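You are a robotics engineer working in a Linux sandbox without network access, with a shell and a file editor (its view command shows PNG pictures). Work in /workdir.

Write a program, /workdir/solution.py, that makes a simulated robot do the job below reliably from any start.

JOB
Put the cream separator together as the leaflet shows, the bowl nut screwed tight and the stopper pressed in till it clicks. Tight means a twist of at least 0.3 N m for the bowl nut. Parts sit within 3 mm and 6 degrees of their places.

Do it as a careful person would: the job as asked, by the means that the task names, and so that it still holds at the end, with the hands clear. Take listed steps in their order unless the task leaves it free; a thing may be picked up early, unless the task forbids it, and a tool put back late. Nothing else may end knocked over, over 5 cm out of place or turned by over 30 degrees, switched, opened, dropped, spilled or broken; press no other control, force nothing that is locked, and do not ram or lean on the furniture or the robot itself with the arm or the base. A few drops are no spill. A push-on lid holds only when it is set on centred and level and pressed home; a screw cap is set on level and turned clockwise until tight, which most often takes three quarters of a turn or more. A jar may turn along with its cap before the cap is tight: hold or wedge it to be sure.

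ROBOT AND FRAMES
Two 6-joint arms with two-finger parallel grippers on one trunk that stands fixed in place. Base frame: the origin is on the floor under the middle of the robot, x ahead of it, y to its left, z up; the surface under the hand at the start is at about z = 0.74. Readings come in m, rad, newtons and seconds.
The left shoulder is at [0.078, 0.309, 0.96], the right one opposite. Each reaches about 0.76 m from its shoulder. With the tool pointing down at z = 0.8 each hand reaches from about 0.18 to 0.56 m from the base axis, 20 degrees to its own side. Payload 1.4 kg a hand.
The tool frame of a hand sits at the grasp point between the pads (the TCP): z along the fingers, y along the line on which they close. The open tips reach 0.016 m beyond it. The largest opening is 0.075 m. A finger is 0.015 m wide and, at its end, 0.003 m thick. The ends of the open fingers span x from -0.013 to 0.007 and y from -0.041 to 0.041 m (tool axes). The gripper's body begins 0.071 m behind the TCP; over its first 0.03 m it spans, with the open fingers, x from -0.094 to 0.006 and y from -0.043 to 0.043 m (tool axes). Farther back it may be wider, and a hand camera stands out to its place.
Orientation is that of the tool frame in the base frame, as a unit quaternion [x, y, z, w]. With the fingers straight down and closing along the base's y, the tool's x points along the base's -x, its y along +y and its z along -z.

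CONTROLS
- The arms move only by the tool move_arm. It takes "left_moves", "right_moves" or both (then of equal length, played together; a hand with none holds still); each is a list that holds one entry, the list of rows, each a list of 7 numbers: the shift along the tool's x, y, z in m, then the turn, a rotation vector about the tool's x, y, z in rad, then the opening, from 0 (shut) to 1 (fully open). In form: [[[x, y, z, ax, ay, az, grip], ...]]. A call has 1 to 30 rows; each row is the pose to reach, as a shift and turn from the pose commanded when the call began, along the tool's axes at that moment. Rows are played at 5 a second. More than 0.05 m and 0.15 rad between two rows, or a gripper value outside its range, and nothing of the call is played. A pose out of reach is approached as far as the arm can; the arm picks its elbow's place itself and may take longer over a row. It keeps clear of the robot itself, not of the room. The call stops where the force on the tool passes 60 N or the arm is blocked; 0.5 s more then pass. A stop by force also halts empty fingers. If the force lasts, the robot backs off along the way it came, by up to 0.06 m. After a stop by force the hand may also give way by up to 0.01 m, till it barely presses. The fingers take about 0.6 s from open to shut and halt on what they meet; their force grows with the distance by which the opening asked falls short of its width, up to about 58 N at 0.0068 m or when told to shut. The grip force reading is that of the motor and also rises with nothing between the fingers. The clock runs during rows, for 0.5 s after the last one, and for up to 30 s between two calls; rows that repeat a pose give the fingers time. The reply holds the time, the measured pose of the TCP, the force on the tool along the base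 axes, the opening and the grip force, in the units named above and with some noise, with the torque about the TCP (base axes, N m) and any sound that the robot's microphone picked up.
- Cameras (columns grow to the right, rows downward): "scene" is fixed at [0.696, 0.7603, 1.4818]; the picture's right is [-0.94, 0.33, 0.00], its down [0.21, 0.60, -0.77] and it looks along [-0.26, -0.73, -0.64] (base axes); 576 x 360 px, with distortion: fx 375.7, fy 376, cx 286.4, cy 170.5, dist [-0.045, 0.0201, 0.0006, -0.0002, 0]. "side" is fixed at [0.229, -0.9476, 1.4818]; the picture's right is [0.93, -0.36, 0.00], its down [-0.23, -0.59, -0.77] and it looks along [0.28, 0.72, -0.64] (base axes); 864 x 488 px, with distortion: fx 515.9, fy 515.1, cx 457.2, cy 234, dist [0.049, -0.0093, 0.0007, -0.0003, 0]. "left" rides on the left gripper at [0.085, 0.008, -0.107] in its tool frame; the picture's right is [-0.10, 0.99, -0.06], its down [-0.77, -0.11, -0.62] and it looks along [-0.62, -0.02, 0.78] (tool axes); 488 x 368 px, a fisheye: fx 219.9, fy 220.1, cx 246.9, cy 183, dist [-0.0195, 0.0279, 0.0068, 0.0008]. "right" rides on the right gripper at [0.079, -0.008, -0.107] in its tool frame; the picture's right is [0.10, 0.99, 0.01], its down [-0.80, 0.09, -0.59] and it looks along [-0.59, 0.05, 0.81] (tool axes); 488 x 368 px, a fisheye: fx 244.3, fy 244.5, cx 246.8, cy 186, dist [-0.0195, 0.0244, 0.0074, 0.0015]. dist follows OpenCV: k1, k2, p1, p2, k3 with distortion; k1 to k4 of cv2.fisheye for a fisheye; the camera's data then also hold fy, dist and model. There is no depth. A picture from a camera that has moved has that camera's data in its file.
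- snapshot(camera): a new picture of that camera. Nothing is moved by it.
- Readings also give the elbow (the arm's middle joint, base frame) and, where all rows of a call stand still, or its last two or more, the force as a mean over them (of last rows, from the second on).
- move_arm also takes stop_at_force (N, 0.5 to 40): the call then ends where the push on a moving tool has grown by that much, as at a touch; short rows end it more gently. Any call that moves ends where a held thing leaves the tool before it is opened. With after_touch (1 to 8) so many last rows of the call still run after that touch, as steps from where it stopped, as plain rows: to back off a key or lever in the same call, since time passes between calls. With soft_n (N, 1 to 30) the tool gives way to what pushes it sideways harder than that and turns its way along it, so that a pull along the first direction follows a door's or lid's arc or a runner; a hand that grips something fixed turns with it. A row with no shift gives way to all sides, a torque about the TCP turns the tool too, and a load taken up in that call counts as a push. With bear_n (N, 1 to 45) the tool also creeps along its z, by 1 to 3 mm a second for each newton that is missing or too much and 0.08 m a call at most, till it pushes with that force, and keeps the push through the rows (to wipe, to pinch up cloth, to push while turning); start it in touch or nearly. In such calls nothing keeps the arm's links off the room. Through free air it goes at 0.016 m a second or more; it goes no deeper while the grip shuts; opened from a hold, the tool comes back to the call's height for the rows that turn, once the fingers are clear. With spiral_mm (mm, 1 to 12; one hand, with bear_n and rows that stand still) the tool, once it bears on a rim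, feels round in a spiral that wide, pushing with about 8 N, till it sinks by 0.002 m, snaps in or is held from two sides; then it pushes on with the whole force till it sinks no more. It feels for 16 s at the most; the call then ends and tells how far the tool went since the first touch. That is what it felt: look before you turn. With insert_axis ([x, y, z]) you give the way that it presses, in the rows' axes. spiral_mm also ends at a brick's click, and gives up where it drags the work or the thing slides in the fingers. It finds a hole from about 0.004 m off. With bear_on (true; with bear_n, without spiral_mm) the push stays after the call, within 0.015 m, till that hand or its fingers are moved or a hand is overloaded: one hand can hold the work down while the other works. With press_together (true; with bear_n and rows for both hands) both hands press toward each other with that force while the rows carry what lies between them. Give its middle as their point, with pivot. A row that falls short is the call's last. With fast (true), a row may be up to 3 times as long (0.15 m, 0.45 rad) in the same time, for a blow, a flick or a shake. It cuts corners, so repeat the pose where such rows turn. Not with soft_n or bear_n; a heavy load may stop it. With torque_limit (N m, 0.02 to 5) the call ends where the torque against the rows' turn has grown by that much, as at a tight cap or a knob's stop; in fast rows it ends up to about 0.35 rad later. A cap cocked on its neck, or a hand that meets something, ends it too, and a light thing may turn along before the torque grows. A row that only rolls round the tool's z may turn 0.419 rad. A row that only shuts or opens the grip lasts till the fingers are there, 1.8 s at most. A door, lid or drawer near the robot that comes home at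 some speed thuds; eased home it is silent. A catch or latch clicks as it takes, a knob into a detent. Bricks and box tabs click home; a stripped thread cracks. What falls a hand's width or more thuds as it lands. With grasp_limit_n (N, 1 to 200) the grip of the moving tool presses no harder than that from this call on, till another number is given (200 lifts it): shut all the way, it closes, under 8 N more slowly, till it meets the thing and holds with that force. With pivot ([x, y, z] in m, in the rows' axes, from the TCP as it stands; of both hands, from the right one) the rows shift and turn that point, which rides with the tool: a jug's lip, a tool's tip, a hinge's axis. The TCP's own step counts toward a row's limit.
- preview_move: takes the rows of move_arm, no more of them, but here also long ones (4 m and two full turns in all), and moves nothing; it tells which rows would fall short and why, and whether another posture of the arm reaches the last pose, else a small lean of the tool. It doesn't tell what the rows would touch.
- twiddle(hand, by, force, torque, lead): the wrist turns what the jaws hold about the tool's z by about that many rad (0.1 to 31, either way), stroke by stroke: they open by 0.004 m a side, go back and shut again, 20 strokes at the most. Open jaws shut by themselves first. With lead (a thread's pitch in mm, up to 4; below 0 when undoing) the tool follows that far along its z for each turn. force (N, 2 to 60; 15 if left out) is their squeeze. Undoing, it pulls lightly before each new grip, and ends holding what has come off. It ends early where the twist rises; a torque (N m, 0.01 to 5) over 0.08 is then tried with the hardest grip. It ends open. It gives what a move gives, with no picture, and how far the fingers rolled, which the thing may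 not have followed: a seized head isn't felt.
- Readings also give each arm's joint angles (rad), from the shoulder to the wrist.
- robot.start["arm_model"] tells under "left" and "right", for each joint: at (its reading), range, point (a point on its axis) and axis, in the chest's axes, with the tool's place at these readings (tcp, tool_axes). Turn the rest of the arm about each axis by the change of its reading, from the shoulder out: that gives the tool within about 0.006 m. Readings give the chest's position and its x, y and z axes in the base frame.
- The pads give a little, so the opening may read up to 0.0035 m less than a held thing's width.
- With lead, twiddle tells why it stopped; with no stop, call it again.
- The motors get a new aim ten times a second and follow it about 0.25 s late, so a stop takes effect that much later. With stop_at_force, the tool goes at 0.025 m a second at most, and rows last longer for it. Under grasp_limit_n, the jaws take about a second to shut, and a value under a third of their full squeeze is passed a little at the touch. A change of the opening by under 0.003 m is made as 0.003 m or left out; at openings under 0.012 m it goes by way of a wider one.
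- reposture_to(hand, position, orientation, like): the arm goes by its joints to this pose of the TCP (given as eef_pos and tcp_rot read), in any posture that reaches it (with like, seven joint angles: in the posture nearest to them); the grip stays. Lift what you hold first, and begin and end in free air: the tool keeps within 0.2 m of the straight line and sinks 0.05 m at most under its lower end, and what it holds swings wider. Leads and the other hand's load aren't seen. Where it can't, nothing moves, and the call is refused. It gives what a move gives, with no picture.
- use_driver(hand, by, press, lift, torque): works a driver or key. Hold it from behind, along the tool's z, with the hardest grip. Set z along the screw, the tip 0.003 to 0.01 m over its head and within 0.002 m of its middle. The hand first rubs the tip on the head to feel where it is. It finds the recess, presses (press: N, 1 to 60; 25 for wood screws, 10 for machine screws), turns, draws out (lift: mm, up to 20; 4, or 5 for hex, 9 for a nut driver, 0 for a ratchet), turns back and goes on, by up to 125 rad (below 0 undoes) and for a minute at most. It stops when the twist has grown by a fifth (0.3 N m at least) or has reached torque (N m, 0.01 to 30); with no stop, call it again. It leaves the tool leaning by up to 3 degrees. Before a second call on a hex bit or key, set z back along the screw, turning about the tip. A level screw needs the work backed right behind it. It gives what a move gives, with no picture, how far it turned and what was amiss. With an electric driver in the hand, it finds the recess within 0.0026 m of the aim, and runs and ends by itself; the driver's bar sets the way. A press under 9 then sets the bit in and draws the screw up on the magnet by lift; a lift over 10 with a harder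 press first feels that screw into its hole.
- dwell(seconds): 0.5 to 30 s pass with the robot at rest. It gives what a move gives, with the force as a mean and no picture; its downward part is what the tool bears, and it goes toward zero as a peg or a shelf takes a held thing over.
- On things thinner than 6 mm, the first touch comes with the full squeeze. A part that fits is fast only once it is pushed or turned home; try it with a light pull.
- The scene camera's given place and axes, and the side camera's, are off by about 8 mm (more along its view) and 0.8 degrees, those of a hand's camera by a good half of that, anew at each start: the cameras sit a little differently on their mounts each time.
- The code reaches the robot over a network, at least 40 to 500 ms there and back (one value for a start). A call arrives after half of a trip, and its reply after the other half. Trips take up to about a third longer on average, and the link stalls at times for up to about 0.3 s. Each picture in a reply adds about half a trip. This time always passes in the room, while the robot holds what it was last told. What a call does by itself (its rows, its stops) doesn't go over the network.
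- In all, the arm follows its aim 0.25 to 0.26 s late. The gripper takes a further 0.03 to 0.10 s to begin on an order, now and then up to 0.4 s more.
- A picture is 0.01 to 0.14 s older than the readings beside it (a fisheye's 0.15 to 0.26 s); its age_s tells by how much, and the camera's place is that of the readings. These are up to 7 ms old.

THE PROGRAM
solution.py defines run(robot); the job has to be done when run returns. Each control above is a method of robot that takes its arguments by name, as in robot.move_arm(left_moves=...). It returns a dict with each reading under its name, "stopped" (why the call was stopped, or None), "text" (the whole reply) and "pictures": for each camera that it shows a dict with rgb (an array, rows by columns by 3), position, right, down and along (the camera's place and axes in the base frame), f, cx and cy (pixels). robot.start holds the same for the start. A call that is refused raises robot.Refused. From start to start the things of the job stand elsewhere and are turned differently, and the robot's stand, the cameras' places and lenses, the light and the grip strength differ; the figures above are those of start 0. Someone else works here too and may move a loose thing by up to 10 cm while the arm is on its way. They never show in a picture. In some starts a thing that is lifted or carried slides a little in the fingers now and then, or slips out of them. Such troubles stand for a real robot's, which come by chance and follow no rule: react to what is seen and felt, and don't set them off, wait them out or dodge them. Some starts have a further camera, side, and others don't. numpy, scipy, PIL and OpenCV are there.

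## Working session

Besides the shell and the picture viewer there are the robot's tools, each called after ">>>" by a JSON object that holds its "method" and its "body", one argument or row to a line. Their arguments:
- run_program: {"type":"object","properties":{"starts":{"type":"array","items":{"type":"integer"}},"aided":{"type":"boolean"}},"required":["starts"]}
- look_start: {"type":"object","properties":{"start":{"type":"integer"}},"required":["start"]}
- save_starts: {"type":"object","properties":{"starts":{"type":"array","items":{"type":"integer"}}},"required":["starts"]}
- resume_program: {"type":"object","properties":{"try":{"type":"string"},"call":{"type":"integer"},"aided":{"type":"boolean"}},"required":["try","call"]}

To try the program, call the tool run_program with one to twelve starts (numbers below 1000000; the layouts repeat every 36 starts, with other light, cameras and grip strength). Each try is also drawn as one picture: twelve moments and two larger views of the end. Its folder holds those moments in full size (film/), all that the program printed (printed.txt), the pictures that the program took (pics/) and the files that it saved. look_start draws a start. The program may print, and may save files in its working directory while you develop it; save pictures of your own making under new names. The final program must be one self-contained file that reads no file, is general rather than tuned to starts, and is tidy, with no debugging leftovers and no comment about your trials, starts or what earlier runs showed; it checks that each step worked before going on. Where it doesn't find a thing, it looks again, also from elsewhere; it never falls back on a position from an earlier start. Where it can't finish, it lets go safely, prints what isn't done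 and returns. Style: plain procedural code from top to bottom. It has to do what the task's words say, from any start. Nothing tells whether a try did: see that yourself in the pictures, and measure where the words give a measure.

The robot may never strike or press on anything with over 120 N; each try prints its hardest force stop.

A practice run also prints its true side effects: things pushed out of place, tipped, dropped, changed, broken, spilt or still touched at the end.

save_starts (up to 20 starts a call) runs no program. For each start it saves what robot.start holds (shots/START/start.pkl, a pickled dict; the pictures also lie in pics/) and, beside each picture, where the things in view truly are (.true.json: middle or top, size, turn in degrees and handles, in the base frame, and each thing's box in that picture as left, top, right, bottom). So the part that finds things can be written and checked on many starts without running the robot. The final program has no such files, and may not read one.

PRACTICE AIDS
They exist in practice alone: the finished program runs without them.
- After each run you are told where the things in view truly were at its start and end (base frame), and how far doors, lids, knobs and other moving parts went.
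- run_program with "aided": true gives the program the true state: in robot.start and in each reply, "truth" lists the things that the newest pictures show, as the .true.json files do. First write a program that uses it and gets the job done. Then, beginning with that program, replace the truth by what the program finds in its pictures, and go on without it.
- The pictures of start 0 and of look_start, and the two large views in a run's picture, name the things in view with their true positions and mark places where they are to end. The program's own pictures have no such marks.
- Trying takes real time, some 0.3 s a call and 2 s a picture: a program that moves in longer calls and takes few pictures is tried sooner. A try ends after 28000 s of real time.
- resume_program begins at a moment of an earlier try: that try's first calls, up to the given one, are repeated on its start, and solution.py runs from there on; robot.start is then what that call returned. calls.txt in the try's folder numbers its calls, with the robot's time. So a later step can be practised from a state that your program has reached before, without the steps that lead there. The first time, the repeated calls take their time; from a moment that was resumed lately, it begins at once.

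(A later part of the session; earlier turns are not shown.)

>>> {"method": "run_program", "body": {
  "starts": [3,0,22,8,24,9],
  "aided": true
}}

```text
start 3: the program ran to its end; ended at 72 s after 466 calls; force stops 0; side effects: none; picture: runs/008_start3/film.png
truly, at the start (base frame, m): bowl spindle middle [0.357, -0.136, 0.783], turned 57.0 degrees; cone disc middle [0.302, 0.41, 0.784], turned -96.0 degrees; cone disc middle [0.293, 0.327, 0.784], turned -96.0 degrees; cone disc middle [0.285, 0.244, 0.784], turned -96.0 degrees; cone disc middle [0.276, 0.16, 0.784], turned -96.0 degrees; cone disc middle [0.39, 0.401, 0.784], turned -96.0 degrees; cone disc middle [0.381, 0.318, 0.784], turned -96.0 degrees; brass top disc middle [0.372, 0.234, 0.79], turned -96.0 degrees; bowl hood middle [0.385, -0.218, 0.775], turned 140.0 degrees; white milk spout middle [0.237, -0.363, 0.773], turned -70.0 degrees; yellow cream spout middle [0.559, 0.357, 0.763], turned 38.0 degrees; float chamber middle [0.537, 0.12, 0.772], turned 63.0 degrees; blue float middle [0.554, 0.004, 0.76], turned -130.0 degrees; milk hopper middle [0.563, -0.259, 0.79], turned -175.0 degrees; bowl nut middle [0.234, -0.158, 0.754], turned 88.0 degrees; black stopper middle [0.363, 0.151, 0.816], turned -96.0 degrees
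truly, at the end (base frame, m): bowl spindle middle [0.357, -0.136, 0.783], turned 57.0 degrees; cone disc middle [0.302, 0.41, 0.784], turned -96.0 degrees; cone disc middle [0.293, 0.327, 0.784], turned -96.0 degrees; cone disc middle [0.285, 0.244, 0.784], turned -96.0 degrees; cone disc middle [0.276, 0.16, 0.784], turned -96.0 degrees; cone disc middle [0.39, 0.401, 0.784], turned -96.0 degrees; cone disc middle [0.381, 0.318, 0.784], turned -96.0 degrees; brass top disc middle [0.372, 0.234, 0.79], turned -96.0 degrees; bowl hood middle [0.385, -0.218, 0.775], turned 140.0 degrees; white milk spout middle [0.237, -0.363, 0.773], turned -70.0 degrees; yellow cream spout middle [0.559, 0.357, 0.763], turned 38.0 degrees; float chamber middle [0.537, 0.12, 0.772], turned 63.0 degrees; blue float middle [0.554, 0.004, 0.76], turned -130.0 degrees; milk hopper middle [0.563, -0.259, 0.79], turned -175.0 degrees; bowl nut middle [0.234, -0.158, 0.754], turned 88.0 degrees; black stopper middle [0.363, 0.151, 0.816], turned -96.0 degrees

start 0: the program ran to its end; ended at 52 s after 34 calls; force stops 0; side effects: none; picture: runs/008_start0/film.png
truly, at the start (base frame, m): bowl spindle middle [0.589, -0.185, 0.776], turned 28.0 degrees; cone disc middle [0.422, 0.363, 0.776], turned -93.0 degrees; cone disc middle [0.418, 0.28, 0.776], turned -93.0 degrees; cone disc middle [0.413, 0.197, 0.776], turned -93.0 degrees; cone disc middle [0.409, 0.113, 0.776], turned -93.0 degrees; cone disc middle [0.509, 0.358, 0.776], turned -93.0 degrees; cone disc middle [0.505, 0.275, 0.776], turned -93.0 degrees; brass top disc middle [0.5, 0.192, 0.783], turned -93.0 degrees; bowl hood middle [0.387, -0.158, 0.768], turned 151.0 degrees; white milk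 spout middle [0.383, -0.506, 0.765], turned -102.0 degrees; yellow cream spout middle [0.676, 0.283, 0.756], turned 155.0 degrees; float chamber middle [0.656, 0.104, 0.764], turned -96.0 degrees; blue float middle [0.38, -0.253, 0.753], turned 158.0 degrees; milk hopper middle [0.622, -0.436, 0.782], turned 134.0 degrees; bowl nut middle [0.357, -0.359, 0.747], turned 138.0 degrees; black stopper middle [0.496, 0.109, 0.808], turned -93.0 degrees
truly, at the end (base frame, m): bowl spindle middle [0.589, -0.185, 0.776], turned 28.0 degrees; cone disc middle [0.422, 0.363, 0.776], turned -93.0 degrees; cone disc middle [0.418, 0.28, 0.776], turned -93.0 degrees; cone disc middle [0.413, 0.197, 0.776], turned -93.0 degrees; cone disc middle [0.409, 0.113, 0.776], turned -93.0 degrees; cone disc middle [0.509, 0.358, 0.776], turned -93.0 degrees; cone disc middle [0.505, 0.275, 0.776], turned -93.0 degrees; brass top disc middle [0.5, 0.192, 0.783], turned -93.0 degrees; bowl hood middle [0.387, -0.158, 0.768], turned 151.0 degrees; white milk spout middle [0.383, -0.506, 0.765], turned -102.0 degrees; yellow cream spout middle [0.676, 0.283, 0.756], turned 155.0 degrees; float chamber middle [0.656, 0.104, 0.764], turned -96.0 degrees; blue float middle [0.38, -0.253, 0.753], turned 158.0 degrees; milk hopper middle [0.622, -0.436, 0.782], turned 134.0 degrees; bowl nut middle [0.357, -0.359, 0.747], turned 138.0 degrees; black stopper middle [0.496, 0.109, 0.808], turned -93.0 degrees

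start 22: the program ran to its end; ended at 59 s after 35 calls; force stops 0; side effects: none; picture: runs/008_start22/film.png
truly, at the start (base frame, m): bowl spindle middle [0.342, -0.006, 0.781], turned 167.0 degrees; cone disc middle [0.376, 0.363, 0.782], turned -93.0 degrees; cone disc middle [0.371, 0.282, 0.782], turned -93.0 degrees; cone disc middle [0.367, 0.201, 0.782], turned -93.0 degrees; cone disc middle [0.362, 0.121, 0.782], turned -93.0 degrees; cone disc middle [0.46, 0.358, 0.782], turned -93.0 degrees; cone disc middle [0.456, 0.277, 0.782], turned -93.0 degrees; brass top disc middle [0.451, 0.197, 0.788], turned -93.0 degrees; bowl hood middle [0.477, -0.156, 0.774], turned -166.0 degrees; white milk spout middle [0.611, 0.337, 0.771], turned -19.0 degrees; yellow cream spout middle [0.366, -0.387, 0.762], turned 75.0 degrees; float chamber middle [0.593, 0.141, 0.77], turned -88.0 degrees; blue float middle [0.346, -0.099, 0.759], turned 123.0 degrees; milk hopper middle [0.655, -0.417, 0.788], turned -113.0 degrees; bowl nut middle [0.304, 0.241, 0.753], turned -89.0 degrees; black stopper middle [0.447, 0.116, 0.813], turned -93.0 degrees
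truly, at the end (base frame, m): bowl spindle middle [0.342, -0.006, 0.781], turned 167.0 degrees; cone disc middle [0.376, 0.363, 0.782], turned -93.0 degrees; cone disc middle [0.371, 0.282, 0.782], turned -93.0 degrees; cone disc middle [0.367, 0.201, 0.782], turned -93.0 degrees; cone disc middle [0.362, 0.121, 0.782], turned -93.0 degrees; cone disc middle [0.46, 0.358, 0.782], turned -93.0 degrees; cone disc middle [0.456, 0.277, 0.782], turned -93.0 degrees; brass top disc middle [0.451, 0.197, 0.788], turned -93.0 degrees; bowl hood middle [0.477, -0.156, 0.774], turned -166.0 degrees; white milk spout middle [0.611, 0.337, 0.771], turned -19.0 degrees; yellow cream spout middle [0.366, -0.387, 0.762], turned 75.0 degrees; float chamber middle [0.593, 0.141, 0.77], turned -88.0 degrees; blue float middle [0.346, -0.099, 0.759], turned 123.0 degrees; milk hopper middle [0.655, -0.417, 0.788], turned -113.0 degrees; bowl nut middle [0.304, 0.241, 0.753], turned -89.0 degrees; black stopper middle [0.447, 0.116, 0.813], turned -93.0 degrees

start 8: the program ran to its end; ended at 56 s after 34 calls; force stops 0; side effects: none; picture: runs/008_start8/film.png
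truly, at the start (base frame, m): bowl spindle middle [0.464, -0.167, 0.782], turned 153.0 degrees; cone disc middle [0.463, 0.363, 0.782], turned -96.0 degrees; cone disc middle [0.455, 0.288, 0.782], turned -96.0 degrees; cone disc middle [0.447, 0.213, 0.782], turned -96.0 degrees; cone disc middle [0.439, 0.138, 0.782], turned -96.0 degrees; cone disc middle [0.542, 0.354, 0.782], turned -96.0 degrees; cone disc middle [0.534, 0.279, 0.782], turned -96.0 degrees; brass top disc middle [0.526, 0.205, 0.788], turned -96.0 degrees; bowl hood middle [0.443, -0.041, 0.775], turned -50.0 degrees; white milk spout middle [0.43, -0.345, 0.772], turned 27.0 degrees; yellow cream spout middle [0.662, 0.292, 0.764], turned -47.0 degrees; float chamber middle [0.684, 0.121, 0.771], turned -24.0 degrees; blue float middle [0.679, -0.225, 0.761], turned -116.0 degrees; milk hopper middle [0.667, -0.395, 0.788], turned 164.0 degrees; bowl nut middle [0.396, -0.251, 0.755], turned 44.0 degrees; black stopper middle [0.517, 0.13, 0.811], turned -96.0 degrees
truly, at the end (base frame, m): bowl spindle middle [0.464, -0.167, 0.782], turned 153.0 degrees; cone disc middle [0.463, 0.363, 0.782], turned -96.0 degrees; cone disc middle [0.455, 0.288, 0.782], turned -96.0 degrees; cone disc middle [0.447, 0.213, 0.782], turned -96.0 degrees; cone disc middle [0.439, 0.138, 0.782], turned -96.0 degrees; cone disc middle [0.542, 0.354, 0.782], turned -96.0 degrees; cone disc middle [0.534, 0.279, 0.782], turned -96.0 degrees; brass top disc middle [0.526, 0.205, 0.788], turned -96.0 degrees; bowl hood middle [0.443, -0.041, 0.775], turned -50.0 degrees; white milk spout middle [0.43, -0.345, 0.772], turned 27.0 degrees; yellow cream spout middle [0.662, 0.292, 0.764], turned -47.0 degrees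; float chamber middle [0.684, 0.121, 0.771], turned -24.0 degrees; blue float middle [0.679, -0.225, 0.761], turned -116.0 degrees; milk hopper middle [0.667, -0.395, 0.788], turned 164.0 degrees; bowl nut middle [0.396, -0.251, 0.755], turned 44.0 degrees; black stopper middle [0.517, 0.13, 0.811], turned -96.0 degrees

start 24: the program ran to its end; ended at 58 s after 34 calls; force stops 0; side effects: none; picture: runs/008_start24/film.png
truly, at the start (base frame, m): bowl spindle middle [0.38, -0.144, 0.773], turned 12.0 degrees; cone disc middle [0.376, 0.221, 0.774], turned -96.0 degrees; cone disc middle [0.368, 0.141, 0.774], turned -96.0 degrees; cone disc middle [0.36, 0.061, 0.774], turned -96.0 degrees; cone disc middle [0.352, -0.019, 0.774], turned -96.0 degrees; cone disc middle [0.46, 0.213, 0.774], turned -96.0 degrees; cone disc middle [0.452, 0.133, 0.774], turned -96.0 degrees; brass top disc middle [0.444, 0.052, 0.78], turned -96.0 degrees; bowl hood middle [0.414, -0.327, 0.766], turned -17.0 degrees; white milk spout middle [0.631, 0.206, 0.763], turned -144.0 degrees; yellow cream spout middle [0.32, -0.506, 0.754], turned -93.0 degrees; float chamber middle [0.621, -0.064, 0.762], turned 94.0 degrees; blue float middle [0.303, -0.273, 0.751], turned 60.0 degrees; milk hopper middle [0.536, -0.529, 0.78], turned 59.0 degrees; bowl nut middle [0.301, 0.024, 0.745], turned -47.0 degrees; black stopper middle [0.436, -0.028, 0.805], turned -96.0 degrees
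truly, at the end (base frame, m): bowl spindle middle [0.38, -0.144, 0.773], turned 12.0 degrees; cone disc middle [0.376, 0.221, 0.774], turned -96.0 degrees; cone disc middle [0.368, 0.141, 0.774], turned -96.0 degrees; cone disc middle [0.36, 0.061, 0.774], turned -96.0 degrees; cone disc middle [0.352, -0.019, 0.774], turned -96.0 degrees; cone disc middle [0.46, 0.213, 0.774], turned -96.0 degrees; cone disc middle [0.452, 0.133, 0.774], turned -96.0 degrees; brass top disc middle [0.444, 0.052, 0.78], turned -96.0 degrees; bowl hood middle [0.414, -0.327, 0.766], turned -17.0 degrees; white milk spout middle [0.631, 0.206, 0.763], turned -144.0 degrees; yellow cream spout middle [0.32, -0.506, 0.754], turned -93.0 degrees; float chamber middle [0.621, -0.064, 0.762], turned 94.0 degrees; blue float middle [0.303, -0.273, 0.751], turned 60.0 degrees; milk hopper middle [0.536, -0.529, 0.78], turned 59.0 degrees; bowl nut middle [0.301, 0.024, 0.745], turned -47.0 degrees; black stopper middle [0.436, -0.028, 0.805], turned -96.0 degrees

start 9: the program ran to its end; ended at 55 s after 34 calls; force stops 0; side effects: none; picture: runs/008_start9/film.png
truly, at the start (base frame, m): bowl spindle middle [0.424, -0.212, 0.771], turned -140.0 degrees; cone disc middle [0.333, 0.333, 0.771], turned -84.0 degrees; cone disc middle [0.342, 0.255, 0.771], turned -84.0 degrees; cone disc middle [0.351, 0.178, 0.771], turned -84.0 degrees; cone disc middle [0.36, 0.101, 0.771], turned -84.0 degrees; cone disc middle [0.414, 0.342, 0.771], turned -84.0 degrees; cone disc middle [0.423, 0.265, 0.771], turned -84.0 degrees; brass top disc middle [0.432, 0.187, 0.777], turned -84.0 degrees; bowl hood middle [0.692, -0.097, 0.763], turned 30.0 degrees; white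 milk spout middle [0.422, -0.412, 0.761], turned -132.0 degrees; yellow cream spout middle [0.574, 0.388, 0.752], turned 2.0 degrees; float chamber middle [0.613, 0.188, 0.76], turned -1.0 degrees; blue float middle [0.507, 0.191, 0.749], turned -145.0 degrees; milk hopper middle [0.63, -0.318, 0.777], turned -135.0 degrees; bowl nut middle [0.394, -0.142, 0.743], turned -99.0 degrees; black stopper middle [0.441, 0.11, 0.801], turned -84.0 degrees
truly, at the end (base frame, m): bowl spindle middle [0.424, -0.212, 0.771], turned -140.0 degrees; cone disc middle [0.333, 0.333, 0.771], turned -84.0 degrees; cone disc middle [0.342, 0.255, 0.771], turned -84.0 degrees; cone disc middle [0.351, 0.178, 0.771], turned -84.0 degrees; cone disc middle [0.36, 0.101, 0.771], turned -84.0 degrees; cone disc middle [0.414, 0.342, 0.771], turned -84.0 degrees; cone disc middle [0.423, 0.265, 0.771], turned -84.0 degrees; brass top disc middle [0.432, 0.187, 0.777], turned -84.0 degrees; bowl hood middle [0.692, -0.097, 0.763], turned 30.0 degrees; white milk spout middle [0.422, -0.412, 0.761], turned -132.0 degrees; yellow cream spout middle [0.574, 0.388, 0.752], turned 2.0 degrees; float chamber middle [0.613, 0.188, 0.76], turned -1.0 degrees; blue float middle [0.507, 0.191, 0.749], turned -145.0 degrees; milk hopper middle [0.63, -0.318, 0.777], turned -135.0 degrees; bowl nut middle [0.394, -0.142, 0.743], turned -99.0 degrees; black stopper middle [0.441, 0.11, 0.801], turned -84.0 degrees
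```

```bash
cd /workdir; head -17 runs/008_start3/out.txt; tail -n +18 runs/008_start3/out.txt | awk 'NR<=12 || (NR>24 && NR<=28) || (NR>36&&NR<=40) || (NR>48&&NR<=52) || (NR>60&&NR<=64) || NR>72' | cut -c1-120; ls runs/008_start0/pics | head -14; head -8 runs/008_start0/calls.txt | cut -c1-200
```

```text
3 left [ 2.7  0.4 -0.9  1.9 -3.  -4.6] None 3.8
5 left [-3.1  1.8  1.1 -2.9 -0.   6.1] None 7.4
7 left [-1.2 -1.1 -2.8  4.7  3.1 -4. ] None 11.1
9 left [ 0.9 -3.1  9.5 -6.8 -4.6 -1.4] None 13.3
11 left [  0.1 -11.7  18.7 -14.4   0.5   2.9] None 15.4
13 left [  1.   13.4 -14.6  15.    0.3   1.6] None 18.1
15 left [  1.4  -9.2  12.5 -11.5  -4.3  -6.6] None 21.2
17 left [-2.2 -4.9  4.8  1.   3.4  8.3] None 23.8
20 right [ 0.1 -8.2  5.4 -6.5  4.6 -0.3] None 27.9
22 right [ 2.9  1.3 -0.6  1.  -0.9 -5.9] None 31.5
24 right [ -3.2   8.2 -10.7  11.8   3.6   0.8] None 35.2
26 right [  0.4  -7.1  13.6 -13.5  -1.6   1.6] None 37.5
28 right [-0.2 -8.3 14.2 -9.   2.   2.3] None 39.5
30 right [-0.6  3.7 -2.2  9.7  0.5 -3.2] None 42.2
32 right [ 1.6  2.1 -3.7 -2.4  2.1 -0. ] None 45.3
34 right [-3.2 -6.2  5.1 -4.3  2.   2.5] None 47.9
35 #!/bin/bash
# build.
41 -0.1 0.76 0 0 0.169 [-0.0321] [ 0.0888 -0.1128  0.8645] (row 2: the arm would meet the robot's body; short
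47 -0.1 0.76 0 0.35 0.3 [0.0026] [ 0.1891 -0.1128  0.8307] (row 2: the arm would meet the robot's body; short
53 -0.1 0.76 1.2 0 0.221 [0.004] [ 0.2042 -0.1792  0.8645] (row 2: the arm would meet the robot's body; short
59 -0.1 0.76 -1.2 0 0.221 [0.004] [ 0.1803 -0.0301  0.8645] (row 2: the arm would meet the robot's body; short
65 -0.1 0.8 0 0 0.169 [-0.0084] [ 0.0888 -0.1128  0.9045] (row 2: the arm would meet the robot's body; short
71 -0.1 0.8 0 0.35 0.188 [-0.0293] [ 0.0766 -0.1128  0.8707] (row 2: the arm would meet the robot's body; short
77 -0.1 0.8 1.2 0 0.221 [0.0119] [ 0.2042 -0.1792  0.9045] (row 2: the arm would meet the robot's body; short
83 -0.1 0.8 -1.2 0 0.221 [0.012] [ 0.1803 -0.0301  0.9045] (row 2: the arm would meet the robot's body; short
89 -0.1 0.86 0 0 0.169 [0.0093] [ 0.0888 -0.1128  0.9645] (row 2: the arm would meet the robot's body; short
95 -0.1 0.86 0 0.35 0.169 [-0.0032] [ 0.0578 -0.1128  0.9307] (row 2: the arm would meet the robot's body; short
101 -0.1 0.86 1.2 0 0.203 [-0.0022] [ 0.1855 -0.1792  0.9645] (row 2: the arm would meet the robot's body; short
179 -0.2 0.86 -1.2 0 0.203 [-0.002] [ 0.1616 -0.1301  0.9645] (row 2: the arm would meet the robot's body; short
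185 -0.3 0.76 0 0 0.206 [-0.0288] [ 0.1263 -0.3128  0.8645] (row 2: the arm would meet the robot's body; short
191 -0.3 0.76 0 0.35 0.3 [0.0026] [ 0.1891 -0.3128  0.8307] (row 2: the arm would meet the robot's body; short
197 -0.3 0.76 1.2 0 0.221 [0.004] [ 0.2042 -0.3792  0.8645] (row 2: the arm would meet the robot's body; short
251 -0.3 0.86 -1.2 0 0.206 [0.0019] [ 0.1653 -0.2301  0.9645] (row 2: the arm would meet the robot's body; short
257 -0.4 0.76 0 0 0.176 [-0.0277] [ 0.0963 -0.4128  0.8645] (row 2: the arm would meet the robot's body; short
263 -0.4 0.76 0 0.35 0.3 [0.0026] [ 0.1891 -0.4128  0.8307] (row 2: the arm would meet the robot's body; short
269 -0.4 0.76 1.2 0 0.221 [0.004] [ 0.2042 -0.4792  0.8645] (row 2: the arm would meet the robot's body; short
323 -0.4 0.86 -1.2 0 0.206 [0.0021] [ 0.1653 -0.3301  0.9645] (row 2: the arm would meet the robot's body; short
329 -0.46 0.76 0 0 0.172 [0.004] [ 0.0925 -0.4728  0.8645] (row 2: the arm would meet the robot's body; short
335 -0.46 0.76 0 0.35 0.195 [0.0026] [ 0.0841 -0.4728  0.8307] (row 2: the arm would meet the robot's body; short
341 -0.46 0.76 1.2 0 0.217 [0.004] [ 0.2005 -0.5392  0.8645] (row 2: the arm would meet the robot's body; short
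395 -0.46 0.86 -1.2 0 0.124 [0.0156] [ 0.0828 -0.3901  0.9645] (row 2: the arm would meet the robot's body; short
401 -0.52 0.76 0 0 0.124 [0.004] [ 0.0438 -0.5328  0.8645] (row 2: the arm would meet the robot's body; short
407 -0.52 0.76 0 0.35 0.124 [0.0026] [ 0.0128 -0.5328  0.8307] (row 2: the arm would meet the robot's body; short
413 -0.52 0.76 1.2 0 0.195 [0.004] [ 0.178  -0.5992  0.8645] (row 2: joint 6 at its end (1 is at the shoulder);
467 -0.52 0.86 -1.2 0 0.124 [0.05] [ 0.0828 -0.4501  0.9645] (row 2: joint 6 at its end (1 is at the shoulder);
467 real 69.85035037994385 cpu 2.040678408
000_left.json
000_left.png
000_right.json
000_right.png
000_scene.json
000_scene.png
000_side.json
000_side.png
004_left.json
004_left.png
006_left.json
006_left.png
009_left.json
009_left.png
1 2.7 s move_arm
2 5.1 s move_arm
3 5.2 s snapshot
4 8.9 s move_arm
5 9.1 s snapshot
6 12.8 s move_arm
7 12.9 s snapshot
8 15.2 s move_arm
```

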